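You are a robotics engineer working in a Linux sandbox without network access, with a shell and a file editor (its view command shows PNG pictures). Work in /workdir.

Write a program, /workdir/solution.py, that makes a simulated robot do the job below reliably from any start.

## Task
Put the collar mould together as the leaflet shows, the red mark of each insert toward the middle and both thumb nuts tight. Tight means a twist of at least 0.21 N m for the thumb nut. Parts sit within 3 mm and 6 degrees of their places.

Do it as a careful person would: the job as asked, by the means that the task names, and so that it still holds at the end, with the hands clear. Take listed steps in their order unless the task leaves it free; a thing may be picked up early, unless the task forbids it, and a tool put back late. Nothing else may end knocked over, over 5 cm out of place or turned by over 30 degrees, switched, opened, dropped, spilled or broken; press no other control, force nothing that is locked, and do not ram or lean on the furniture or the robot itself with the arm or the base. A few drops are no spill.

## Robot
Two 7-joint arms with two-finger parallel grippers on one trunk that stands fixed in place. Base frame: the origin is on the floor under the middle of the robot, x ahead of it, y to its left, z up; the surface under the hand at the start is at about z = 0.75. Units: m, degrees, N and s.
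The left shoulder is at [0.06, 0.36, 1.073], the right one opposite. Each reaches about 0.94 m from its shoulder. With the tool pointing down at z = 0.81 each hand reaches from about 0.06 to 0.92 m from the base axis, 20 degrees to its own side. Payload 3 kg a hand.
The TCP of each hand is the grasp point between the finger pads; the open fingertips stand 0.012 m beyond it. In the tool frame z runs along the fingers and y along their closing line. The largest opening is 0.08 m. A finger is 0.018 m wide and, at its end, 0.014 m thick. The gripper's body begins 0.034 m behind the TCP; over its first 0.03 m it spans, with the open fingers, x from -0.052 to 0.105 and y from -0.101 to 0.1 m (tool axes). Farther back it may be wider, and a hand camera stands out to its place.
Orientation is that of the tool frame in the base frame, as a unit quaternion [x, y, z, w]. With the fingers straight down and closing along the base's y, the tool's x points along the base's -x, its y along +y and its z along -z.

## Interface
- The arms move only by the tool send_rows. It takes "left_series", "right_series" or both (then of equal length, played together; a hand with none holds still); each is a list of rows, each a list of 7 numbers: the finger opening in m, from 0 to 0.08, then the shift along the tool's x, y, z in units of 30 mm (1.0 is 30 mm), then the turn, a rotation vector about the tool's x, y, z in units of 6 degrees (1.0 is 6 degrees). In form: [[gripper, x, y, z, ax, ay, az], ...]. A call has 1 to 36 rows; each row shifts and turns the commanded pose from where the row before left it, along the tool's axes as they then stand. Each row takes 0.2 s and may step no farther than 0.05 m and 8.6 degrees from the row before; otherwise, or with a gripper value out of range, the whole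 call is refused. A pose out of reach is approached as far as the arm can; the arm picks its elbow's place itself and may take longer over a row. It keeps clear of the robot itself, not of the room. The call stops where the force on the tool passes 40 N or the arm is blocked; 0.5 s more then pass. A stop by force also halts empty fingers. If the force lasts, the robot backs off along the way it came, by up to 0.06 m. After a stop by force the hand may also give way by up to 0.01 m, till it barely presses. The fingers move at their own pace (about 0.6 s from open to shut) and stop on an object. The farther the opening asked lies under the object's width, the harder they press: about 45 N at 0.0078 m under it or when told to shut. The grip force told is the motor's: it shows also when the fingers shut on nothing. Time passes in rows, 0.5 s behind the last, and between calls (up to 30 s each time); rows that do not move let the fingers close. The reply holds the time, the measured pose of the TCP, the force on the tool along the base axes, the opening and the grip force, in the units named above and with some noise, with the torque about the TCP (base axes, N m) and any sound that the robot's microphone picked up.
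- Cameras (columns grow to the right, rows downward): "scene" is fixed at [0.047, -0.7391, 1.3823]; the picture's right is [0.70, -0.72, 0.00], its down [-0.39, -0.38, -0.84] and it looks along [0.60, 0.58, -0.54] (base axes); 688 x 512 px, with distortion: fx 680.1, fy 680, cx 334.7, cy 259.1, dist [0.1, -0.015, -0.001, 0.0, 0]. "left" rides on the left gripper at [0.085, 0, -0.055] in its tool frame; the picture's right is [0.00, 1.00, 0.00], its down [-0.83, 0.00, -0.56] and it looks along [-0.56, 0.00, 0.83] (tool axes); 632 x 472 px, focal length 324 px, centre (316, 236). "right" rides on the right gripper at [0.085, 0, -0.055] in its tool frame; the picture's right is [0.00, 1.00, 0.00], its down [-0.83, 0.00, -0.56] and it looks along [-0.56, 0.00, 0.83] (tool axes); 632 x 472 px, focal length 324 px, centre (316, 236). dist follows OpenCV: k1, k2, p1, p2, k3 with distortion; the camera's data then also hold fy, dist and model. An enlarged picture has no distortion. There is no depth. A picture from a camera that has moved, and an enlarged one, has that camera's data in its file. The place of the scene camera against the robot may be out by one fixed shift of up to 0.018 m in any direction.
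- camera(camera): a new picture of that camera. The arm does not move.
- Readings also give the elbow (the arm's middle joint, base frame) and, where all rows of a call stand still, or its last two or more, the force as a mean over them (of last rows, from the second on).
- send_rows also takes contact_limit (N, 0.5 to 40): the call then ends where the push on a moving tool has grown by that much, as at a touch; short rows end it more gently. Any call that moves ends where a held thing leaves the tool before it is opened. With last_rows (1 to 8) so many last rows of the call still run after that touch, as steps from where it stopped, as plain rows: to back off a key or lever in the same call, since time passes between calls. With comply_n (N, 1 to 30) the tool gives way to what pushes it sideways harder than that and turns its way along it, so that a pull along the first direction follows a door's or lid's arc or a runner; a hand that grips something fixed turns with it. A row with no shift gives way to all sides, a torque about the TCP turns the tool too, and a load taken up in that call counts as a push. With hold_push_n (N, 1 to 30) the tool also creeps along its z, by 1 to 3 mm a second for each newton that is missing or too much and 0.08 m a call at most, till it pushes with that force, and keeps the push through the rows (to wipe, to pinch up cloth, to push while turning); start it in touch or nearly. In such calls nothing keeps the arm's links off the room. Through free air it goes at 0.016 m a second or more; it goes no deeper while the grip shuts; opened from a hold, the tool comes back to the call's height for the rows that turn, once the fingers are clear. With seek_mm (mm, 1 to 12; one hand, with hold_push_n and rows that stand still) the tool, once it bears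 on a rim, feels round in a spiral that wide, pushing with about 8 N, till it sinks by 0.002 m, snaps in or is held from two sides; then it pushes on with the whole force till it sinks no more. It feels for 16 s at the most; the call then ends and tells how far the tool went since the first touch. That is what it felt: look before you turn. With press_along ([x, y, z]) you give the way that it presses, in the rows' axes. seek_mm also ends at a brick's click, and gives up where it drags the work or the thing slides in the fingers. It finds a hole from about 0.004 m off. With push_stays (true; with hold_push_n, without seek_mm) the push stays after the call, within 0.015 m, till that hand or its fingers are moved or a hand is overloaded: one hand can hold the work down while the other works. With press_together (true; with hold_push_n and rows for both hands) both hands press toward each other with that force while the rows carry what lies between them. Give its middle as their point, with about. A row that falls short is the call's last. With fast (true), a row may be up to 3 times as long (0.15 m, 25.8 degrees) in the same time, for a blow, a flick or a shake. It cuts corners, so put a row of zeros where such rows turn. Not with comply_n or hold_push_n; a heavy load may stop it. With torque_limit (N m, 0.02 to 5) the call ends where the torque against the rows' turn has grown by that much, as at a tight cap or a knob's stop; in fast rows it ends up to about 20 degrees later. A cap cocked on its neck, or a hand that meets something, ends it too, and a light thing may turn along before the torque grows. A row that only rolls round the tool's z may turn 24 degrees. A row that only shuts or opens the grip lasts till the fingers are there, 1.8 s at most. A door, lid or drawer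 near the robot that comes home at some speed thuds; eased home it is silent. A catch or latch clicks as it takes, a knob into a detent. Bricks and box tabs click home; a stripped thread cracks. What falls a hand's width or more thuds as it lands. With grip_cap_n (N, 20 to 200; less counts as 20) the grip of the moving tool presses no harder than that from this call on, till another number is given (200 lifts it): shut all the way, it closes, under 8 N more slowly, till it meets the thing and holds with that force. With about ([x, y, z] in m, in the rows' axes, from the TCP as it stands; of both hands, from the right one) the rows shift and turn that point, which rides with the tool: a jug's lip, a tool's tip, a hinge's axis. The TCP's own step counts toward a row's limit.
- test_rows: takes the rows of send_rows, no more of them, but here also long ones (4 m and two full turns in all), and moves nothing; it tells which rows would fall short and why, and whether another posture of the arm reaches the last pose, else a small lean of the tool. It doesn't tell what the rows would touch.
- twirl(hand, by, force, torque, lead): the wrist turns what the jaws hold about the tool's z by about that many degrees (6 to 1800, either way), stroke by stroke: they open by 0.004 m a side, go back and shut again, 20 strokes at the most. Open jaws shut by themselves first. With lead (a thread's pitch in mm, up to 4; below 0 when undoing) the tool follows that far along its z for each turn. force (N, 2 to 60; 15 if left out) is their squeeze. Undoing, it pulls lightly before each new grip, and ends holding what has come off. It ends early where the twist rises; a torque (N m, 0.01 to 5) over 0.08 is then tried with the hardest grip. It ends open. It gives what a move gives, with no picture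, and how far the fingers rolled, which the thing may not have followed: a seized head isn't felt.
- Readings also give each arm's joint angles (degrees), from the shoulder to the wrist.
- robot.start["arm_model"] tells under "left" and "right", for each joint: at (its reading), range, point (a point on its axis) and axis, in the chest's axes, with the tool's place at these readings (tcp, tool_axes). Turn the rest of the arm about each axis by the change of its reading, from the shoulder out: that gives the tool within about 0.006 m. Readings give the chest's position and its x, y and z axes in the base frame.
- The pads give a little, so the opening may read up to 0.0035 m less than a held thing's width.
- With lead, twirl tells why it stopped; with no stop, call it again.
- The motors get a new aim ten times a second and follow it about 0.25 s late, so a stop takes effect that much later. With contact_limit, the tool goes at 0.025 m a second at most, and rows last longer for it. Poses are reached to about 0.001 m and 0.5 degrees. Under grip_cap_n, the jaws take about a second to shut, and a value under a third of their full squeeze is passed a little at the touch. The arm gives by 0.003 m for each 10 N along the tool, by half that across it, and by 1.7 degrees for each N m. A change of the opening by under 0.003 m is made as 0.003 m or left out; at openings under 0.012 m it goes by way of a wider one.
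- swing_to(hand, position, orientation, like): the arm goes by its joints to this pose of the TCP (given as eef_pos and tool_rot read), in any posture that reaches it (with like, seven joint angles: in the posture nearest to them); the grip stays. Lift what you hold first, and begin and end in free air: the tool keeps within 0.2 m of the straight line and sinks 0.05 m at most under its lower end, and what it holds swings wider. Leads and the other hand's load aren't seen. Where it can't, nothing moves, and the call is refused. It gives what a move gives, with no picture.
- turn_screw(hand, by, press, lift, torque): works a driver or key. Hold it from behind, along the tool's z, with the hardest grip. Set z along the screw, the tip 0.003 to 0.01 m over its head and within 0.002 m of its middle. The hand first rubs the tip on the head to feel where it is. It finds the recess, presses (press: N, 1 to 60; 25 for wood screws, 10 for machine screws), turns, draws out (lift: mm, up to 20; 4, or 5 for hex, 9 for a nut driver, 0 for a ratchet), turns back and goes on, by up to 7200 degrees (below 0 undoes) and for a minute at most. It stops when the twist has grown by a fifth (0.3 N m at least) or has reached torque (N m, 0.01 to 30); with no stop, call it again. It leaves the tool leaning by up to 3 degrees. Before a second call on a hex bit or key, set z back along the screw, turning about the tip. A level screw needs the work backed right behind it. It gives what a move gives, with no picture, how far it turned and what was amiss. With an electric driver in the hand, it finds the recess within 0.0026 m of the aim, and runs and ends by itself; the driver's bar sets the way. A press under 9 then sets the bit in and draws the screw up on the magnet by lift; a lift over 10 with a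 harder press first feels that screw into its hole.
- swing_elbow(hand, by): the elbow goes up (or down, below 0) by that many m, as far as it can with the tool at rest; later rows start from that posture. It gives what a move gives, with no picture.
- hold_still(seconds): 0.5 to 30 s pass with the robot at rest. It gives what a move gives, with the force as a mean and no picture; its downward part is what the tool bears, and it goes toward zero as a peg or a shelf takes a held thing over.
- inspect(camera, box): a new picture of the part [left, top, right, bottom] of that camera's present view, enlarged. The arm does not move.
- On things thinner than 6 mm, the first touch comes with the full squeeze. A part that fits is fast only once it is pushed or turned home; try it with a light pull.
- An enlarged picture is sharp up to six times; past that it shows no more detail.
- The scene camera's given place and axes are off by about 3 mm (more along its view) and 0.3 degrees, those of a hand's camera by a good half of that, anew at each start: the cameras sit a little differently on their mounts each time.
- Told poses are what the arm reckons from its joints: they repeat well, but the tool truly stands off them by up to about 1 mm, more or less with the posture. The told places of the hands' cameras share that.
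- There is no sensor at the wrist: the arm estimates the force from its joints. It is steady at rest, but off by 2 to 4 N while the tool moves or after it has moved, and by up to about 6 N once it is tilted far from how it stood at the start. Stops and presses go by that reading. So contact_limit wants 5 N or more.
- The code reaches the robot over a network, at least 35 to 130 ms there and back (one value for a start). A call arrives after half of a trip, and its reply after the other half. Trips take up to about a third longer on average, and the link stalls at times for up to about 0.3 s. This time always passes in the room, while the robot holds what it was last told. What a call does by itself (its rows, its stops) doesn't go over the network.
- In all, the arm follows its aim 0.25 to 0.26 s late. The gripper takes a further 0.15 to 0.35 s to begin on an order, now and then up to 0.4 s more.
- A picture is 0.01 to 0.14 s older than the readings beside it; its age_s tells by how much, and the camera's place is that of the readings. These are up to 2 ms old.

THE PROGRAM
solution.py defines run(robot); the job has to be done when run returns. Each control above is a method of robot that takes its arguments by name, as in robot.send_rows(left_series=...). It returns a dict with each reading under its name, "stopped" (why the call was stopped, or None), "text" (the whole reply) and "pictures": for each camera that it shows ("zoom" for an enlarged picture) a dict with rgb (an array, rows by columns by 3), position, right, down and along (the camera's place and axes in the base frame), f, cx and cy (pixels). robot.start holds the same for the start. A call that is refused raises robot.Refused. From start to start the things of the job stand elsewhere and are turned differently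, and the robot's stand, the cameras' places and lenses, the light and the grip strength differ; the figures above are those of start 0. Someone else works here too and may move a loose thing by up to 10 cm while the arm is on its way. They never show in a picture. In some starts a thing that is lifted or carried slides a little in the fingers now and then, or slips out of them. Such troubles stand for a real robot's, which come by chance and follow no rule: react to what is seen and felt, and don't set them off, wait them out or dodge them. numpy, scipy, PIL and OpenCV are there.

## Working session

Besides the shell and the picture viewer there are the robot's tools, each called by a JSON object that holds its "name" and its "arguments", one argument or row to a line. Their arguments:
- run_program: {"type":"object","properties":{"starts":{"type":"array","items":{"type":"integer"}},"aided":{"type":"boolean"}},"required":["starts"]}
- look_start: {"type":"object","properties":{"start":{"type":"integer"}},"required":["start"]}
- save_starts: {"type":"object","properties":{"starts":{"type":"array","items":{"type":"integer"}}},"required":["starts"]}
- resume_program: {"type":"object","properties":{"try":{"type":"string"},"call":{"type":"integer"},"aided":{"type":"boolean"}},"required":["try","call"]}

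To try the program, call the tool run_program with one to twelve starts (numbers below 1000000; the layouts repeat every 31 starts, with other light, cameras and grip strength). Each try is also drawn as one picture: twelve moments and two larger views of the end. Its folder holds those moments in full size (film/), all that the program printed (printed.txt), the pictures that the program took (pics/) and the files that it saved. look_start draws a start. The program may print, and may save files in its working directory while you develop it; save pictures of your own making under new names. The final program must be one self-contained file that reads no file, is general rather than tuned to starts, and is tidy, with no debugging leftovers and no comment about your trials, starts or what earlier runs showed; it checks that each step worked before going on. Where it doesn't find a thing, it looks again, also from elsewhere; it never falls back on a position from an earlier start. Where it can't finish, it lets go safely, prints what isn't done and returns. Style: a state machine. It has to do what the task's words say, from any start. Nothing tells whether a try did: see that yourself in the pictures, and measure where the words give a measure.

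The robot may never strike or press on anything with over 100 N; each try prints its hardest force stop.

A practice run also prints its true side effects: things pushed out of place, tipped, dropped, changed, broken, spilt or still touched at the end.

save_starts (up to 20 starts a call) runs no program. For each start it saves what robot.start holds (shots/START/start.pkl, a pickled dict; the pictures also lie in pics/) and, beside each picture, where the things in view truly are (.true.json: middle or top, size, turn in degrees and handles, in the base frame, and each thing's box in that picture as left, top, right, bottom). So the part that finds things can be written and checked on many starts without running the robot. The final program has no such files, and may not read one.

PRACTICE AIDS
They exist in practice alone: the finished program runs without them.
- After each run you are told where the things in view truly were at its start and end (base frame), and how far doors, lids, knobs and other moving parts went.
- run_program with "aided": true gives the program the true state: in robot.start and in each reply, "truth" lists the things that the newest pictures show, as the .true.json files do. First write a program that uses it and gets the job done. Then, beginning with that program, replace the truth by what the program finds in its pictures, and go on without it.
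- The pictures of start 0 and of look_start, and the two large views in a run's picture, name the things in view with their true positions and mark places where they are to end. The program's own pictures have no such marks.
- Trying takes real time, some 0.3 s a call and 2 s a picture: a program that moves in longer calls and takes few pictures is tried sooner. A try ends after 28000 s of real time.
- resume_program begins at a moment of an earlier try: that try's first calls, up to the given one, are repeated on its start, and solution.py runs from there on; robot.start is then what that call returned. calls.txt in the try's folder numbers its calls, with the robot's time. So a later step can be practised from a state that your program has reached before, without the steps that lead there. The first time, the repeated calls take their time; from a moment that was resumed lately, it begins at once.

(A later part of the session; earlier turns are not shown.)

View /workdir/runs/028_start1/film.png

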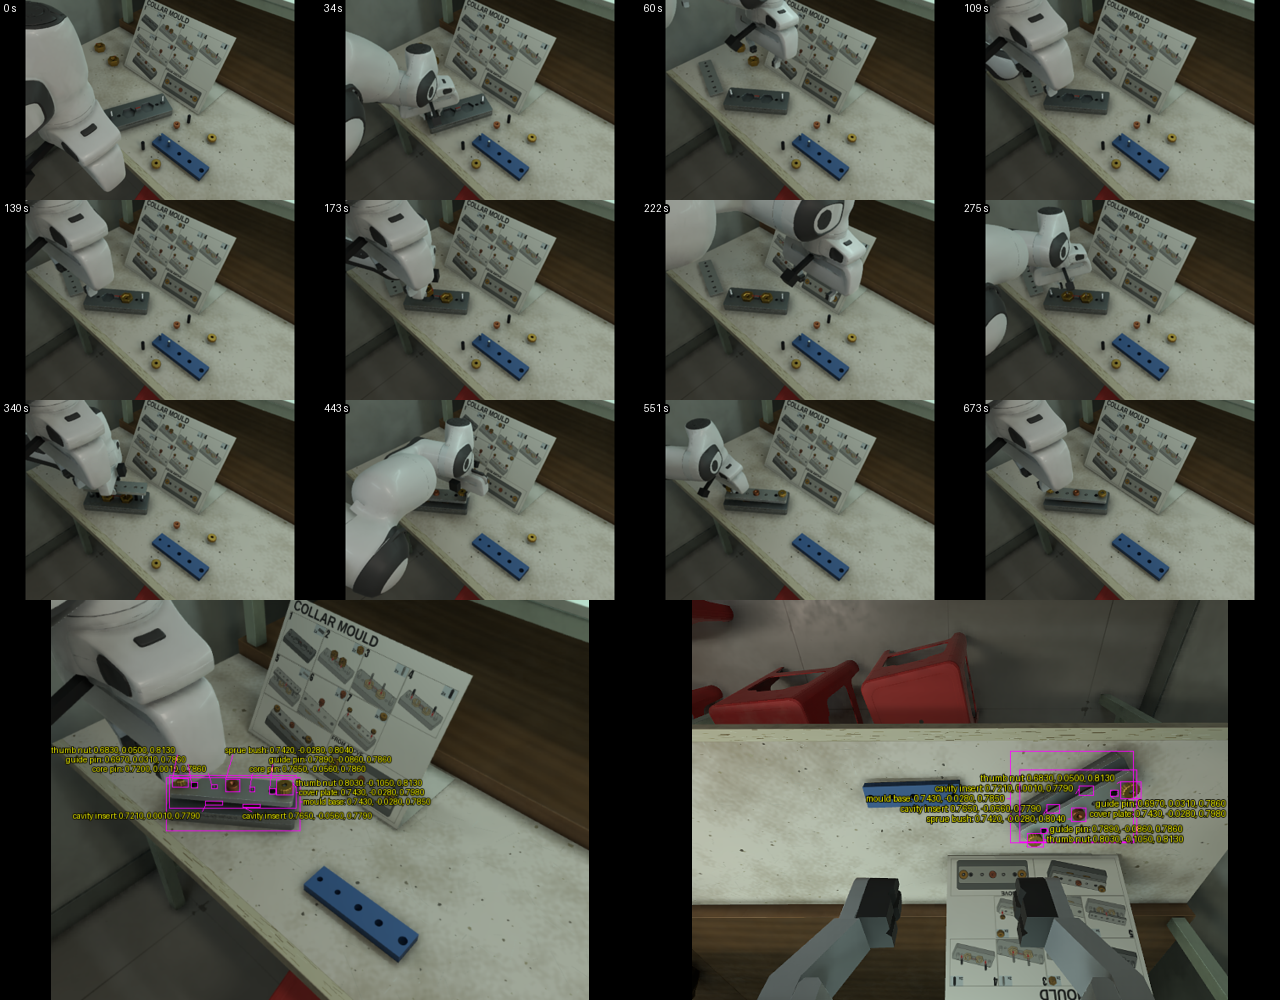

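```bash
cd /workdir; wc -l src/*.py dev/z_dev.py; cat build.sh; cat src/a_head.py src/b_shape.py src/c_models.py
```

```text
   72 src/a_head.py
  111 src/b_shape.py
  198 src/c_models.py
  199 src/d_view.py
  238 src/e_search.py
   84 src/f_room.py
  312 src/g_plan.py
  130 src/h_hand.py
  518 src/j_job.py
   64 dev/z_dev.py
 1926 total
#!/bin/bash
cd /workdir; cat src/[a-z]_*.py > solution.py
[ "$1" = final ] || cat dev/z_dev.py >> solution.py
python -m py_compile solution.py && python -m pyflakes solution.py 2>/dev/null | head
"""Puts the collar mould together with two arms, guided by the hand cameras.

Lengths are in millimetres and angles in degrees. The world frame is the robot's base
frame with z = 0 on the table. A pose is a 4 x 4 matrix.
"""
import itertools
from dataclasses import dataclass, replace
from functools import lru_cache, partial

import cv2
import numpy as np
from scipy.spatial import ConvexHull
from scipy.spatial.transform import Rotation

TABLE_ORIGIN = np.array([0.0, 0.0, 750.0])
UP = np.array([0.0, 0.0, 1.0])


# ---------------------------------------------------------------- poses

def turn(vector):
    """Rotation matrix of a rotation vector given in degrees."""
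    return Rotation.from_rotvec(np.radians(vector)).as_matrix()


def turn_vector(matrix):
    return np.degrees(Rotation.from_matrix(matrix).as_rotvec())


def frame(position, rotation=np.eye(3)):
    result = np.eye(4)
    result[:3, :3], result[:3, 3] = rotation, position
    return result


def at(x=0.0, y=0.0, z=0.0, yaw=0.0):
    c, s = np.cos(np.radians(yaw)), np.sin(np.radians(yaw))
    return np.array([[c, -s, 0, x], [s, c, 0, y], [0, 0, 1, z], [0, 0, 0, 1.0]])


def apply(pose, points):
    return np.asarray(points, float) @ pose[:3, :3].T + pose[:3, 3]


def inverse(pose):
    return frame(-pose[:3, :3].T @ pose[:3, 3], pose[:3, :3].T)


def yaw_of(pose):
    return np.degrees(np.arctan2(-pose[0, 1], pose[1, 1]))


def tilt_of(pose):
    return np.degrees(np.arccos(np.clip(pose[2, 2], -1, 1)))


def wrap(angle, period=360.0):
    return (angle + period / 2) % period - period / 2


def heading(angle):
    return np.array([np.cos(np.radians(angle)), np.sin(np.radians(angle)), 0.0])


def span(a, b):
    """Distance along the table between two points."""
    return float(np.hypot(a[0] - b[0], a[1] - b[1]))


def unit(vectors):
    return vectors / (np.linalg.norm(vectors, axis=-1, keepdims=True) + 1e-9)


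# ---------------------------------------------------------------- shapes

def ring(radius, x=0.0, sides=24):
    angles = np.arange(sides) * 2 * np.pi / sides
    return np.stack([x + radius * np.cos(angles), radius * np.sin(angles)], 1)


def hexagon(across_flats, x=0.0):
    return ring(across_flats / np.sqrt(3), x, 6)


def rectangle(length, width, corner=0.0):
    a, b = length / 2, width / 2
    if not corner:
        return np.array([(a, b), (-a, b), (-a, -b), (a, -b)])
    half = np.array([(a, b - corner), (a - corner, b), (corner - a, b), (-a, b - corner)])
    return np.vstack([half, -half])


def lifted(outline, z):
    return np.column_stack([outline, np.full(len(outline), float(z))])


class Shape:
    """What a camera sees of a thing: its edges, its round stems and the solids that hide edges."""

    def __init__(self):
        self.points = np.zeros((0, 3))
        self.tangents = np.zeros((0, 3))
        self.sunken = np.zeros(0, bool)
        self.stems = []
        self.solids = []

    def _edges(self, points, tangents, sunken=False):
        self.points = np.vstack([self.points, points])
        self.tangents = np.vstack([self.tangents, np.broadcast_to(tangents, points.shape)])
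        self.sunken = np.append(self.sunken, np.full(len(points), sunken))
        return self

    def line(self, a, b, step=2.0, sunken=False):
        a, b = np.array(a, float), np.array(b, float)
        count = max(1, int(round(np.linalg.norm(b - a) / step)))
        share = (np.arange(count)[:, None] + 0.5) / count
        return self._edges(a + share * (b - a), unit(b - a), sunken)

    def loop(self, outline, z, step=2.0, sunken=False):
        corners = lifted(outline, z)
        for a, b in zip(corners, np.roll(corners, -1, 0)):
            self.line(a, b, step, sunken)
        return self

    def circle(self, diameter, z, x=0.0, count=24, sunken=False):
        rim = ring(1.0, 0.0, count)
        points = lifted(rim * diameter / 2 + [x, 0], z)
        return self._edges(points, lifted(rim[:, ::-1] * [-1, 1], 0), sunken)

    def solid(self, corners):
        corners = np.array(corners, float)
        planes = np.unique(np.round(ConvexHull(corners).equations, 6), axis=0)
        self.solids.append((corners, planes))
        return self

    def prism(self, outline, bottom, top):
        return self.solid(np.vstack([lifted(outline, bottom), lifted(outline, top)]))

    def stem(self, diameter, bottom, top, x=0.0):
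        self.stems.append((np.array([x, 0, bottom], float), np.array([x, 0, top], float), diameter / 2))
        return self.prism(ring(diameter / 2, x, 16), bottom, top)

    def add(self, other, pose, edges=True):
        if edges:
            self.points = np.vstack([self.points, apply(pose, other.points)])
            self.tangents = np.vstack([self.tangents, other.tangents @ pose[:3, :3].T])
            self.sunken = np.append(self.sunken, other.sunken)
            self.stems += [(apply(pose, a), apply(pose, b), r) for a, b, r in other.stems]
        self.solids += [(apply(pose, corners), planes @ inverse(pose)) for corners, planes in other.solids]
        return self

    def hides(self, points, eye, grown):
        """Which points lie behind or within the solids, seen from the eye."""
        hidden = np.zeros(len(points), bool)
        for _, planes in self.solids:
            start = points @ planes[:, :3].T + planes[:, 3] - grown
            end = planes[:, :3] @ eye + planes[:, 3] - grown
            crossing = start / np.where(np.abs(start - end) < 1e-9, 1e-9, start - end)
            enters = np.where(start > 0, np.where(end > 0, 2.0, crossing), 0.0).max(1)
            leaves = np.where((start <= 0) & (end > 0), crossing, 1.0).min(1)
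            hidden |= enters < leaves
        return hidden

    def seen_from(self, eye):
        """Edge points and tangents that the eye, given in the shape's frame, can see."""
        points, tangents, sunken = [self.points], [self.tangents], [self.sunken]
        for a, b, radius in self.stems:
            axis = unit(b - a)
            toward = (eye - a) - axis * ((eye - a) @ axis)
            near = min(1.0, radius / (np.linalg.norm(toward) + 1e-9))
            count = max(3, int(np.linalg.norm(b - a) / 1.5))
            share = (np.arange(count)[:, None] + 0.5) / count
            for side in (-1, 1) if near < 1 else ():
                out = near * unit(toward) + side * np.sqrt(1 - near ** 2) * np.cross(axis, unit(toward))
                points.append(a + share * (b - a) + radius * out)
                tangents.append(np.tile(axis, (count, 1)))
                sunken.append(np.zeros(count, bool))
        points, tangents, sunken = np.vstack(points), np.vstack(tangents), np.concatenate(sunken)
        visible = (sunken & (unit(eye - points)[:, 2] > 0.3)) | ~self.hides(points, eye, -0.4)
        return points[visible], tangents[visible]

    def corners(self):
        return np.vstack([corners for corners, _ in self.solids])


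# ---------------------------------------------------------------- the parts

def fingers(opening):
    """Both fingers in the tool's frame, with the edges of their pads."""
    shape = Shape()
    for side in (-1, 1):
        def point(x, y, z):
            return x, side * (opening / 2 + y), z
        shape.line(point(9, 1, 9.5), point(9, 13, 9.5), 0.7)
        shape.line(point(9, 9.25, 8.5), point(9, 9.25, -4.5), 1).line(point(9, 14.1, 8.5), point(9, 14.1, -4.5), 1)
        shape.line(point(9, 1, -5.3), point(9, 8, -5.3), 1).line(point(-9, 1, -5.3), point(-9, 5, -5.3), 1)
        shape.line(point(-9, 0, 0), point(-9, 0, -5), 1)
        shape.solid([point(x, y, z) for x in (-9, 9) for y in (0, 14.1) for z in (-5.3, 9.5)])
        shape.solid([point(x, y, -5.3) for x in (-9, 9) for y in (7, 16)]
                    + [point(x, y, -40) for x in (-13, 13) for y in (18, 36)])
    return shape


POCKET, GUIDE_HOLE, STUD = 36.3, 74.2, 98.3
CORE_HOLES = (-84.5, -45.0)
PIN_HEIGHT = 41.0
LEAFLET_SLOPE = 55.5
PRINTED_BUSH = (102.0, 26.6)


def base_shape():
    outline = rectangle(240, 96, 5)
    shape = Shape().loop(outline, 30, 3).prism(outline, 0, 30)
    for side in (-1, 1):
        shape.loop(hexagon(45.6, side * POCKET), 30).circle(13, 30, side * GUIDE_HOLE)
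        shape.stem(18, 30, 42, side * STUD).stem(7.9, 42, 69, side * STUD).circle(18, 42, side * STUD, 16)
        shape.line((-9, side * 2.4, 42), (9, side * 2.4, 42), 1.2)
    return shape.loop(rectangle(19, 16), 42).prism(rectangle(19, 16), 30, 42)


def insert_shape():
    shape = Shape().loop(hexagon(43.4), 25.5, 1.5).loop(hexagon(43.8), 0.3, 1.5).loop(hexagon(30.6), 25.5, 1.5)
    for corner in hexagon(43.9):
        shape.line((*corner, 2), (*corner, 24))
    return shape.circle(9.5, 18.4, sunken=True).circle(9.5, 0.2).prism(hexagon(43.6), 0.2, 25.4)


def pin_shape(diameter, tip):
    levels = ((tip, 0), (diameter, 3), (diameter, PIN_HEIGHT - 3), (tip, PIN_HEIGHT))
    shape = Shape().stem(diameter, 3, PIN_HEIGHT - 3)
    for width, z in levels:
        shape.circle(width, max(z, 0.3))
    return shape.solid(np.vstack([lifted(ring(width / 2, sides=8), z) for width, z in levels]))


def plate_shape():
    outline = rectangle(230, 55.6, 4)
    shape = Shape().loop(outline, 11.8, 3).circle(15.1, 11.8).prism(outline, 0, 11.6)
    for side in (-1, 1):
        shape.circle(10.9, 11.8, side * POCKET).circle(13.6, 11.8, side * GUIDE_HOLE).circle(10, 11.8, side * STUD)
    return shape


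def bush_shape():
    shape = Shape().circle(23, 22.8, count=48).circle(24, 12, count=48).circle(10.9, 22.8).circle(13.8, 1.2)
    return shape.circle(12, 0.2).stem(24, 12, 22.4).stem(13.8, 0.4, 12)


def nut_shape():
    shape = Shape().circle(30, 17.7, count=48).circle(30.4, 8.2, count=48).circle(8.4, 17.9, count=32, sunken=True)
    return shape.circle(17, 0.2, count=32).circle(8.4, 0.2).stem(30.5, 8.4, 17.3).stem(17, 0.2, 8.4)


def block_shape():
    shape = Shape().loop(rectangle(196, 52), 17, 3).prism(rectangle(196, 52), 0, 17)
    return shape.circle(13, 17)


def leaflet_shape():
    """The sloping sheet with its boldest print. Its foot runs along x, and it leans toward y."""
    sheet = Shape()
    sheet.add(Shape().loop(rectangle(172, 67, 3), 0, 5).loop(rectangle(164, 38), 0, 5), at(102, 47))
    sheet.add(Shape().circle(20, 0, -70.5, 12).circle(17, 0, 0, 12).circle(20, 0, 70.5, 12), at(102, 47))
    for a, b in (((-175, 52), (-175, 38)), ((-175, 38), (-48, 14)), ((-48, 14), (-31, 42))):
        sheet.line((*a, 0), (*b, 0), 4)
    shape = Shape().add(sheet, frame([0, 0, 0], turn([LEAFLET_SLOPE, 0, 0])))
    return shape.solid([(x, y, z) for x in (-213, 213) for y, z in ((0, 0), (195, 0), (195, 267), (183, 267))])


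@dataclass(frozen=True, eq=False)
class Kind:
    name: str
    shape: Shape
    count: int
    tint: str
    period: float           # turn after which its outline repeats; 0 for a round thing
    top: float              # height of the face by which it is recognised
    face: np.ndarray        # outline of that face
    doubt: float            # share of its edges that has to be found
    width: float = 0.0      # between the fingers
    hold: float = 0.0       # height of the grasp point above its foot
    sunk: float = 0.0       # length of its foot that the fingers have to leave free
    tilts: tuple = (0,)     # at which it can come to rest
    lean: float = 0.0       # from which it falls back on its foot

    @property
    def middle(self):
        return UP * self.shape.points[:, 2].max() / 2


BASE = Kind("mould base", base_shape(), 1, "steel", 180, 30, rectangle(240, 96, 5), 0.35, 18, 44)
BLOCK = Kind("pin block", block_shape(), 1, "blue", 180, 17, rectangle(196, 52), 0.45)
LEAFLET = Kind("leaflet", leaflet_shape(), 1, "copper", 360, 38.7, ring(6), 0.42)
PLATE = Kind("cover plate", plate_shape(), 1, "steel", 180, 11.8, rectangle(230, 56), 0.5, 56, 15)
INSERT = Kind("cavity insert", insert_shape(), 2, "brass", 60, 25.5, hexagon(43), 0.35, 44, 28, 4, (0, 90, 180), 30)
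NUT = Kind("thumb nut", nut_shape(), 2, "brass", 0, 17.8, ring(14), 0.3, 30.5, 19, 7, (0, 48, 90, 180), 18)
BUSH = Kind("sprue bush", bush_shape(), 1, "copper", 0, 22.8, ring(11), 0.3, 24, 26, 12, (0, 67, 90, 180), 9)
GUIDE_PIN = Kind("guide pin", pin_shape(11.95, 8.6), 2, "black", 0, 38, ring(4), 0.2, 12, 37, 20, (0, 90))
CORE_PIN = Kind("core pin", pin_shape(9.05, 5.7), 2, "steel", 0, 38, ring(4), 0.16, 9, 40, 20, (0, 90))
KINDS = (BASE, BLOCK, LEAFLET, PLATE, INSERT, NUT, BUSH, GUIDE_PIN, CORE_PIN)
PINS = (GUIDE_PIN, CORE_PIN)
END_FOR_END = frame(UP * PIN_HEIGHT, turn([180, 0, 0]))     # a pin is the same either way up
FLOORS = (0, 17, 30, 42, 54)    # the table and the tops of the pin block, the base, the inserts and the plate


def grounded(kind, rotation):
    """The pose of a part that is turned like this and rests on the table, its middle over the origin."""
    x, y, _ = rotation @ kind.middle
    return frame([-x, -y, -(kind.shape.corners() @ rotation[2]).min()], rotation)


@lru_cache(None)
def at_rest(kind, tilt):
    return grounded(kind, turn([0, tilt, 0]) @ turn(UP * 30 * (kind is INSERT and tilt == 90)))


def bearing(pose):
    """The direction along the table in which a part's top leans or, if it does not lean, its yaw."""
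    return np.degrees(np.arctan2(pose[1, 2], pose[0, 2])) if 25 < tilt_of(pose) < 155 else yaw_of(pose)


def settled(kind, pose):
    """A measured pose, put right on the floor and at the tilt at which the part evidently rests."""
    x, y, z = apply(pose, kind.middle)
    for floor, tilt in itertools.product(FLOORS, kind.tilts):
        rest = at(x, y, floor, bearing(pose)) @ at_rest(kind, tilt)
        if abs(tilt - tilt_of(pose)) < 6 and abs(apply(rest, kind.middle)[2] - z) < 2.5:
            return rest
    return pose


@dataclass(eq=False)
class Thing:
    kind: Kind
    pose: np.ndarray
    shape: Shape

    @property
    def place(self):
        return self.pose[:3, 3]

    @property
    def middle(self):
        return apply(self.pose, self.kind.middle)

    @property
    def toppled(self):
        return tilt_of(self.pose) > 25


@dataclass(eq=False)
class Seat:
    """A part's place in the mould."""
    kind: Kind
    offset: np.ndarray      # in the base's frame
    entry: float            # height of the part's foot at which it meets the mould
    host: object = None     # the seat of the part that has the hole for it
    filled: bool = False
    tight: bool = False


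def leaflet_steps():
    inserts = [Seat(INSERT, at(side * POCKET, 0, 16, 90 + side * 90), 30) for side in (-1, 1)]
    plate = Seat(PLATE, at(0, 0, 42), 70)
    return (inserts + [Seat(CORE_PIN, insert.offset, 35, insert) for insert in inserts]
            + [Seat(GUIDE_PIN, at(side * GUIDE_HOLE, 0, 16), 30) for side in (-1, 1)]
            + [plate, Seat(BUSH, at(0, 0, 42), 54, plate)]
            + [Seat(NUT, at(side * STUD, 0, 63), 70) for side in (-1, 1)])


def of_kind(things, kind):
    return [thing for thing in things if thing.kind is kind]


def among(shape, pose, others):
    """A shape at this pose, with the things around it that may hide its edges."""
    result = Shape().add(shape, np.eye(4))
    for other in others:
        if span(other.place, pose[:3, 3]) < 260:
            result.add(other.shape, inverse(pose) @ other.pose, edges=False)
    return result
```

```bash
cd /workdir; cat src/j_job.py
```

```text
# ---------------------------------------------------------------- the job

STROKE = 260.0          # of the wrist, when it turns a nut
THREAD = 1.5            # pitch of the studs
NUT_DOWN = 54.0         # height of a nut's foot on the cover plate
NUT_OPENING = 37.5      # of the fingers, when they turn back around a nut
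TWIST = 0.3             # N m that a nut has to bear without turning

# For each round of the survey: the shift ahead, the y of the left and of the right hand, and their yaw.
ROUNDS = ((0, 160, -160, 0), (0, 290, -340, 0), (30, 40, -430, 0), (-60, 310, -40, 0), (0, 200, -200, 60))


class Job:
    """The state machine. Each state is a method that returns the next one.

    survey -> hunt -> choose -> approach -> grasp -> carry -> aim -> lower -> release -> check -> choose
    choose -> approach -> grasp -> drag -> survey, if the base has to come within reach
    choose -> take_nut -> run_down -> tighten -> choose, for a nut that stands on its stud
    Any trouble leads to recover and from there to a new survey; the last state is finish.
    """

    def __init__(self, robot):
        self.robot = robot
        self.hands = {side: Hand(robot, side) for side in SHOULDERS}
        self.seats = leaflet_steps()
        self.things = []            # all that stands on the table
        self.phantoms = []          # parts that a closer look or the fingers did not bear out
        self.shunned = []           # tool poses that did not work
        self.leads = []             # places at which a missing part may lie
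        self.lost_at = np.zeros(3)
        self.room = self.pull = None
        self.base_settled = False
        self.hand = self.leg = self.hold = self.target = None
        self.setbacks = self.searches = self.turns = self.tries = 0

    def run(self):
        state = self.survey
        while state:
            try:
                state = state()
            except (Trouble, self.robot.Refused) as trouble:
                print(f"{state.__name__}: {trouble}")
                self.setbacks += 1
                state = self.recover if self.setbacks <= 24 else self.finish

    # what is known

    @property
    def base(self):
        return of_kind(self.things, BASE)[0]

    def open_seats(self):
        return [seat for seat in self.seats if not seat.filled]

    def loose_nut(self):
        return next((seat for seat in of_kind(self.seats, NUT) if seat.filled and not seat.tight), None)

    def wanted(self, kind):
        return 1 if kind in (BASE, BLOCK, LEAFLET) else len(of_kind(self.open_seats(), kind))

    def missing(self):
        return [kind for kind in KINDS if len(of_kind(self.things, kind)) < self.wanted(kind)]

    def others(self, thing):
        return [other for other in self.things if other is not thing]

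    def planner(self):
        return Planner(self.things, self.room, self.shunned)

    def mould_shape(self, without=None):
        shape = Shape().add(BASE.shape, np.eye(4))
        for seat in self.seats:
            if seat.filled and seat is not without:
                shape.add(seat.kind.shape, seat.offset)
        return shape

    def holding(self):
        return self.hold is not None and self.hand.opening > max(self.leg.width * 0.7, self.leg.width - 12)

    # moves that several states share

    def park(self, hand):
        rest = tool_at([500, 260 * np.sign(SHOULDERS[hand.side][1]), 430])
        if np.linalg.norm(hand.pose[:3, 3] - rest[:3, 3]) > 20:
            hand.travel(rest, Relief(self.things))

    def take_turn(self, side):
        """Makes this hand the working one and takes the other out of its way."""
        for hand in self.hands.values():
            if hand.side != side:
                self.hand = hand
                self.park(hand)
        self.hand = self.hands[side]

    def hover(self, point):
        """Brings a hand camera above a point, from another side after each setback. Tells whether one gets there."""
        stands = list(itertools.product(range(0, 360, 30), (0, 15, -15, 30)))
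        tools = np.array([tool_at(point + UP * 85 - (10 + 1.5 * pitch) * heading(yaw), yaw, pitch) for yaw, pitch in stands])
        fees = np.array([abs(wrap(yaw - 50 * self.searches)) / 90 + abs(pitch) / 16 for yaw, pitch in stands])
        relief = Relief(self.things)
        costs = {side: self.planner().standing(side, tools, fees, 60, relief) for side in self.hands}
        side = min(costs, key=lambda side: costs[side].min() + 0.5 * (self.hands[side] is not self.hand))
        if np.isinf(costs[side].min()):
            return False
        self.take_turn(side)
        self.hand.grip = 60.0
        self.hand.travel(tools[costs[side].argmin()], relief)
        return True

    def let_go(self):
        """Sets down what the working hand still holds, opens it and lifts it clear."""
        hand = self.hand
        if self.holding() and self.leg.thing.kind is not BASE:
            hand.send(hand.rows([at(z=8 - hand.pose[2, 3]) @ hand.pose], 5), contact_limit=8)
        self.hold = None
        if hand and hand.grip == 0:
            hand.set_grip(min(hand.opening + 14, 80))
            hand.send(hand.rows([at(z=45) @ hand.pose], 15))

    # looks that several states share

    def overview(self, hand, tool, views):
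        """Adds a picture from high above to this hand's views. The first ones also tell how its camera sits."""
        hand.grip = 80.0
        hand.travel(tool, Relief(self.things))
        views.append(hand.look())
        if self.room is None:
            start = Hand(self.robot, hand.side)
            hand.mount = find_mount([View(self.robot.start["pictures"][hand.side], start.pose, start.opening), *views])
            for view in views if hand.mount is not None else ():
                view.remount(hand.mount)

    def sight_mould(self, view, hiding=()):
        """Notes where the base is and returns its pose as this hand sees it."""
        base = self.base
        pose, share = locate([view], base, [*of_kind(self.things, BLOCK), *hiding])
        if share < BASE.doubt + 0.1:
            raise Trouble("the mould base is not where it was")
        base.pose = at(*pose[:2, 3], 0, yaw_of(pose))
        return pose

    def sight_part(self, thing):
        """Notes how a loose part lies and returns its pose as this hand sees it."""
        kind = thing.kind
        views = self.hand.look_closely(thing.middle + UP * kind.top / 5, 45 if thing.toppled else min(kind.width + 16, 60))
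        pose = locate_part(views, kind, thing.middle, self.others(thing), thing)
        if pose is None:
            self.phantoms.append(thing)
            raise Trouble(f"the {kind.name} is not where it was")
        if kind in PINS and pose[:3, 2] @ thing.pose[:3, 2] < -0.5:
            pose = pose @ END_FOR_END
        if kind is PLATE and pose[:3, 0] @ thing.pose[:3, 0] < 0:
            pose = pose @ at(yaw=180)
        if kind is INSERT and tilt_of(pose) < 25:
            pose, plain = toward_mark(views, pose)
            if plain < 0.1:
                self.shunned.append((self.hand.side, self.leg.grasp))
                raise Trouble("the red mark of the insert cannot be made out")
        thing.pose = settled(kind, pose)
        return pose

    def examine(self, seat):
        """Notes whether a seat is filled, or a part stands askew on it. Returns that part's pose; None if there is none."""
        kind, seat.filled = seat.kind, False
        self.base.shape = self.mould_shape()
        expected = Thing(kind, self.base.pose @ seat.offset, kind.shape)
        views = self.hand.look_closely(expected.place + UP * kind.top, min(kind.width, 44) / 2 + 18)
        mould = self.sight_mould(views[0], [expected])
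        lowest = at(*seat.offset[:2, 3], NUT_DOWN) if kind is NUT else seat.offset
        shape = among(kind.shape, mould @ lowest, [Thing(BASE, mould, self.base.shape)])
        raised = shifted_best(views[-1], shape, [mould @ lowest], np.arange(0, 14, 0.5)[:, None] * UP)
        fits = [fit(views, shape, pose, (1, 1, 3, 2, 2, 3 if kind.period else 0), 3) for pose in (mould @ seat.offset, raised)]
        pose, share = fits[int(fits[1][1] > fits[0][1] + 0.04)]
        if share < 0.52:
            return None
        pose = toward_mark(views, pose)[0] if kind is INSERT else pose
        miss = inverse(mould @ lowest) @ pose
        if span(miss[:3, 3], UP) > 2.5 or miss[2, 3] > (12 if kind is NUT else 2.5) or max(tilt_of(miss), abs(yaw_of(miss))) > 5:
            self.things.append(Thing(kind, self.base.pose @ lowest @ miss, kind.shape))
            return pose
        seat.filled, seat.offset = True, at(z=max(0, miss[2, 3]) * (kind is NUT)) @ lowest
        self.base.shape = self.mould_shape()
        return pose

    # states that look for things

    def survey(self):
        """Looks at the whole table, from more and more places until all that is needed is found."""
        views, earlier = {side: [] for side in self.hands}, self.things
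        x = min(self.base.place[0] - 40, 720) if earlier else 500
        if self.hand:
            self.park(self.hand)
        for number, (ahead, *sideways, yaw) in enumerate(ROUNDS):
            for (side, hand), y in zip(self.hands.items(), sideways):
                pitch = -8 if earlier or number else -20
                self.overview(hand, tool_at([max(x + ahead, 430), y, 325], -yaw * np.sign(y), pitch), views[side])
            search = Search(sum(views.values(), []))
            for kind in KINDS if number else KINDS[:1]:
                shape = self.mould_shape() if kind is BASE else kind.shape
                poses = [thing.pose for thing in of_kind(earlier, kind) if not thing.toppled]
                search.find(kind, self.wanted(kind), shape, poses, self.phantoms)
            if not of_kind(search.things, BASE):
                x = 500 + 70 * number
                continue
            x = min(search.things[0].place[0] - 40, 720)
            if number:
                unseen = [kind for kind in (BLOCK, LEAFLET) if not of_kind(search.things, kind)]
                self.things = search.things + [thing for thing in earlier if thing.kind in unseen]
                if not self.missing():
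                    break
        if not of_kind(search.things, BASE):
            print("the mould base is not to be found")
            return self.finish
        points = [apply(thing.pose, rim_of(thing.kind))[:, :2] for thing in self.things if thing.kind is not LEAFLET]
        points = np.vstack(points + ([] if self.room is None else [self.room]))
        self.room = np.array([points.min(0), points.max(0)])
        self.pull, self.base_settled, self.leads = None, False, []
        for kind in (kind for kind in self.missing() if kind.hold):
            self.leads += [(kind, point, None) for point in leads(search.views, self.things, self.room, kind, self.lost_at)]
        for seat in self.open_seats()[:1]:
            place = (self.base.pose @ seat.offset)[:3, 3]
            self.leads.insert(0 if span(place, self.lost_at) < 40 else 3, (seat.kind, place + seat.kind.middle, seat))
        return self.hunt

    def hunt(self):
        """Looks closely at the next of the likely places for a part that the survey has not found."""
        self.leads = [lead for lead in self.leads if lead[0] in self.missing()]
        if not self.leads:
            return self.choose
        kind, point, seat = self.leads.pop(0)
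        if not self.hover(point):
            return self.hunt
        if seat:
            self.examine(seat)
            return self.hunt
        views = self.hand.look_closely(point, 45)
        pose = locate_part(views, kind, point, self.things)
        if pose is not None:
            thing = Thing(kind, settled(kind, pose), kind.shape)
            if all(span(thing.middle, phantom.middle) > 6 for phantom in of_kind(self.phantoms, kind)):
                self.things.append(thing)
        return self.hunt

    def choose(self):
        """Settles on the next carry, in the leaflet's order."""
        self.turns += 1
        seats, planner = self.open_seats(), self.planner()
        if self.turns > 120:
            return self.finish
        if self.loose_nut():
            return self.take_nut
        if not seats:
            return self.finish
        if not self.base_settled and all(seat.kind is INSERT for seat in self.seats if seat.filled):
            self.pull, self.base_settled = planner.best_pull(seats), True
        legs = planner.toward_pull(self.pull, seats) if self.pull else []
        if not legs:
            self.pull, legs = None, planner.toward_seat(seats[0])
        if not legs:
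            print(f"no {seats[0].kind.name} is found where a hand can take it")
            self.searches, self.phantoms = self.searches + 1, []
            return self.survey if self.searches <= 4 else self.finish
        leg = self.leg = legs[0]
        leg.thing.pose, self.tries = leg.start, 0
        self.take_turn(leg.side)
        ends = leg.grasp, leg.goal @ inverse(leg.start) @ leg.grasp
        for count, end in enumerate(ends, 1):
            if not self.hand.reaches([at(z=lift) @ tool for tool in ends[:count] for lift in (50, 0, 50)]):
                self.shunned.append((leg.side, end))
                return self.choose
        return self.approach

    # states that move a part

    def approach(self):
        """Brings the open hand above the thing and looks where exactly it is."""
        hand, leg, thing = self.hand, self.leg, self.leg.thing
        hand.grip = opening_for(thing.kind, leg.width)
        hand.travel(at(z=45 + 60 * max(0, -leg.grasp[2, 0])) @ leg.grasp, Relief(self.things))
        before = thing.middle
        pose = self.sight_mould(hand.look()) if thing.kind is BASE else self.sight_part(thing)
        change = thing.pose @ inverse(leg.start)
        if np.linalg.norm(thing.middle - before) > 8 or np.linalg.norm(turn_vector(change[:3, :3])) > 10:
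            return self.choose
        leg.grasp = at(z=apply(pose, thing.kind.middle)[2] - thing.middle[2]) @ change @ leg.grasp
        self.hold = None
        return self.grasp

    def grasp(self):
        """Goes down around the thing and shuts the fingers."""
        hand, leg, thing = self.hand, self.leg, self.leg.thing
        kind, tool = thing.kind, leg.grasp
        above = min(kind.width + 8, 40) if thing.toppled else kind.top + 18 - kind.hold
        hand.move(at(z=hand.pose[2, 3] - tool[2, 3]) @ tool, at(z=above) @ tool, step=20)
        hand.send(hand.rows([tool], 5), contact_limit=9)
        if np.linalg.norm(hand.pose[:3, 3] - tool[:3, 3]) > 3.5:
            self.shunned.append((hand.side, tool))
            raise Trouble(f"the fingers do not get around the {kind.name}")
        hand.set_grip(0.0)
        self.hold = inverse(tool) @ thing.pose
        if not self.holding() or hand.opening > leg.width + (8 if kind is INSERT or thing.toppled else 2.5):
            self.hold = None
            self.phantoms += [thing] * (kind is not BASE)
            raise Trouble(f"the fingers did not take the {kind.name}")
        return self.drag if kind is BASE else self.carry

    def drag(self):
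        """Pulls the base over the table."""
        hand = self.hand
        way = [pose @ inverse(self.pull.way[0]) @ hand.pose for pose in self.pull.way[1:]]
        if not hand.send(hand.rows(way, 8, 2.5)):
            hand.ease(way[-1])
        return self.release

    def carry(self):
        """Takes the part to a point above its goal from which the camera sees that goal."""
        leg, kind = self.leg, self.leg.thing.kind
        tool = leg.goal @ inverse(self.hold)
        if kind is PLATE and leg.seat:
            tool = at(*-65 * tool[:3, 1] * np.sign(tool[:3, 1] @ (tool[:3, 3] - SHOULDERS[leg.side]))) @ tool
        load = apply(self.hold, np.vstack([rim_of(kind), rim_of(kind) / 3]))
        self.hand.travel(at(z=100 * max(0, -tool[2, 0])) @ tool, Relief(self.others(leg.thing)), load)
        self.target = leg.goal
        return self.aim if tilt_of(leg.goal) < 25 else self.lower

    def aim(self):
        """Measures how the part sits in the fingers and where its place is."""
        hand, leg, kind, seat = self.hand, self.leg, self.leg.thing.kind, self.leg.seat
        held = hand.pose @ self.hold
        low, top = seat.entry if seat else held[2, 3], apply(held, UP * kind.top)
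        views = hand.look_closely((top + [*leg.goal[:2, 3], low]) / 2, 0.4 * (top[2] - low) + min(kind.width, 44) / 2 + 8)
        if not self.holding():
            raise Trouble(f"the {kind.name} has slipped from the fingers")
        hold = locate_held(views, kind, self.hold)
        if hold is not None:
            self.hold = hold
        if not seat:
            return self.lower
        if hold is None:
            raise Trouble(f"the {kind.name} cannot be made out in the fingers")
        held, before = Thing(kind, hand.pose @ hold, kind.shape), self.base.pose
        inside = inverse(before) @ leg.goal
        mould = self.sight_mould(views[0], [held])
        if kind is PLATE and span(mould[:3, 3], before[:3, 3]) < 2.5:
            mould = at(*(mould + before)[:3, 3] / 2, yaw_of(mould + before))
        if seat.host:
            pose = mould @ seat.host.offset
            shape = among(seat.host.kind.shape, pose, [held, Thing(BASE, mould, self.mould_shape(seat.host))])
            mould = fit(views, shape, pose, (1, 1, 0.2, 0, 0, 0.3), 1.5)[0] @ inverse(seat.host.offset)
        leg.goal = self.base.pose @ inside
        self.target = at(*(mould @ inside)[:3, 3], yaw_of(mould @ inside))
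        return self.lower

    def lower(self):
        """Lets the part down until it rests, feeling for the hole if it stops above it."""
        hand, leg, kind = self.hand, self.leg, self.leg.thing.kind
        aside = 1.2 * heading(137 * self.tries) * (self.tries > 1)
        tool = at(*aside) @ self.target @ inverse(self.hold)
        rim = leg.seat.entry if leg.seat else Relief(self.others(leg.thing)).height(leg.goal[:3, 3], 0)
        entry = max(0, rim - leg.goal[2, 3])

        def height():
            return hand.pose[2, 3] - tool[2, 3]

        if span(hand.pose[:3, 3], tool[:3, 3]) > 15:
            hand.move(at(z=max(0, entry + 15 - height())) @ hand.pose, at(z=entry + 15) @ tool, step=20)
        hand.move(at(z=entry + 10) @ tool, step=15)
        hand.move(at(z=entry + 4) @ tool, step=12)
        entered = True
        if kind is PLATE and leg.seat:
            hand.send(hand.rows([at(z=entry - 6) @ tool], 3), contact_limit=7)
            hold = locate_held([hand.look()], kind, self.hold)
            entered = height() < entry - 3 and hold is not None and tilt_of(inverse(hold) @ self.hold) < 1.5
        if entered:
            hand.send(hand.rows([at(z=-4) @ tool], 4), contact_limit=8)
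        for _ in range(3 if entered and entry > 2 else 0):
            before = height()
            if before < 2.2 or not self.holding():
                break
            hand.send([hand.row()] * 5, hold_push_n=10, seek_mm=1.5 if kind is PLATE else 3,
                      press_along=list(-hand.pose[2, :3]))
            if height() > before - 1:
                break
        if not self.holding():
            raise Trouble(f"the {kind.name} has slipped from the fingers")
        if height() < (2.2 if entry > 2 else 8):
            return self.release
        self.tries += 1
        if self.tries > (7 if leg.seat else 2):
            raise Trouble(f"the {kind.name} does not go down")
        hand.move(at(z=entry + 20 - height()) @ hand.pose, step=8)
        return self.carry

    def release(self):
        """Opens the fingers and lifts them clear."""
        hand, leg = self.hand, self.leg
        hand.set_grip(opening_for(leg.thing.kind, leg.width))
        self.hold, self.lost_at, leg.thing.pose = None, leg.goal[:3, 3], leg.goal
        hand.move(at(z=15) @ hand.pose, at(z=45 + 60 * max(0, -hand.pose[2, 0])) @ hand.pose, step=15)
        if leg.seat:
            return self.check
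        if leg.back or leg.thing.kind is BASE:
            return self.survey
        return self.note if tilt_of(leg.start) > 25 else self.choose

    def note(self):
        """Looks how a part that was toppled has come to rest."""
        self.hover(self.leg.thing.middle)
        self.sight_part(self.leg.thing)
        return self.choose

    def check(self):
        """Looks whether the part sits in its place."""
        seat = self.leg.seat
        self.things.remove(self.leg.thing)
        if self.examine(seat) is None:
            raise Trouble(f"the {seat.kind.name} does not show in its place")
        print(f"the {seat.kind.name} is", "in its place" if seat.filled else "askew")
        self.phantoms = []
        return self.choose

    # states that screw a nut down

    def stroke(self, angle, step, **options):
        """Takes a new grip on the nut and turns it on. Returns how far the wrist turned, and whether the twist stopped it."""
        hand, yaw = self.hand, self.hand.wound(self.target)
        if abs(hand.wound(hand.pose) - yaw) > 1.5:
            hand.grip = NUT_OPENING
            rows = [hand.row()] + hand.roll(hand.wound(hand.pose) - yaw)
            hand.grip = 0.0
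            hand.send(rows + [hand.row()])
        if abs(hand.opening - NUT.width) > 3:
            raise Trouble("the fingers do not hold the nut")
        sink = np.clip(hand.pose[2, 3] - self.target[2, 3], 0, THREAD * angle / 360)
        stopped = hand.send([hand.row((0, 0, sink))] + hand.roll(angle, step), **options)
        if stopped and "torque" not in stopped:
            raise Trouble(f"the nut cannot be turned: {stopped}")
        return yaw - hand.wound(hand.pose), bool(stopped)

    def take_nut(self):
        """Takes hold of the nut that stands on its stud, with the wrist wound back for a full stroke."""
        seat = self.loose_nut()
        place = self.lost_at = (self.base.pose @ seat.offset)[:3, 3]
        self.take_turn(min(self.hands, key=lambda side: strain(side, tool_at(place, wrist_middle(side, place)))
                           + 0.3 * (side != self.hand.side)))
        hand, yaw = self.hand, wrist_middle(self.hand.side, place) + STROKE / 2
        hand.grip = NUT_OPENING + 5
        hand.travel(tool_at(place + UP * (NUT.hold + 40), yaw), Relief(self.things))
        pose = self.examine(seat)
        if not seat.filled:
            raise Trouble("the nut is not on its stud")
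        tool = tool_at(pose[:3, 3] + UP * NUT.hold, yaw)
        hand.move(at(z=16) @ tool, step=15)
        hand.move(tool, step=5, contact_limit=9)
        hand.set_grip(0.0)
        self.target = at(z=NUT_DOWN - 1 - seat.offset[2, 3]) @ tool
        return self.run_down

    def run_down(self):
        """Spins the nut down its stud, stroke by stroke, until it meets the plate."""
        left = (self.loose_nut().offset[2, 3] - NUT_DOWN) / THREAD * 360 + 200
        left -= self.stroke(STROKE, 23.9, torque_limit=0.35, hold_push_n=4)[0]
        for _ in range(14):
            angle, stopped = self.stroke(STROKE, 23.9, torque_limit=0.35)
            left -= angle
            if left < (500 if stopped else 0) or angle < 60:
                break
        return self.tighten

    def tighten(self):
        """Turns the nut slowly until it has twice in a row withstood the twist, and looks whether it is down."""
        hand, seat, borne = self.hand, self.loose_nut(), 0
        for _ in range(9):
            angle, stopped = self.stroke(100, 6, torque_limit=TWIST)
            borne = borne + 1 if stopped and angle < 60 else 0
            if borne == 2:
                break
        hand.set_grip(NUT_OPENING + 5)
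        hand.move(at(z=15) @ hand.pose, at(z=45) @ hand.pose, step=15)
        seat.offset = at(*seat.offset[:2, 3], NUT_DOWN)
        self.examine(seat)
        if not seat.filled or seat.offset[2, 3] > NUT_DOWN + 2 or borne < 2:
            raise Trouble("the nut is not tight")
        seat.tight = True
        print("the thumb nut is tight")
        return self.choose

    # states for when things go wrong, and the last one

    def recover(self):
        """Puts back what the hand holds, or else frees it, so that the table can be looked at anew."""
        leg = self.leg
        if self.hold is not None:
            self.lost_at = self.hand.pose[:3, 3]
        if self.holding() and leg.thing.kind is not BASE and not leg.back:
            self.shunned.append((leg.side, leg.goal @ inverse(self.hold)))
            self.leg, self.tries = replace(leg, goal=leg.thing.pose, seat=None, back=True), 0
            return self.carry
        self.let_go()
        return self.survey

    def finish(self):
        """Takes the hands out of the way and tells what is not done."""
        for step in (self.let_go, *(partial(self.park, hand) for hand in self.hands.values())):
            try:
                step()
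            except (Trouble, self.robot.Refused) as trouble:
                print(f"finish: {trouble}")
        left = [f"placing a {seat.kind.name}" for seat in self.open_seats()]
        left += ["tightening a thumb nut" for seat in of_kind(self.seats, NUT) if not seat.tight]
        print("not done: " + ", ".join(left) if left else "the mould is together and both nuts are tight")
        return None


def run(robot):
    Job(robot).run()
```

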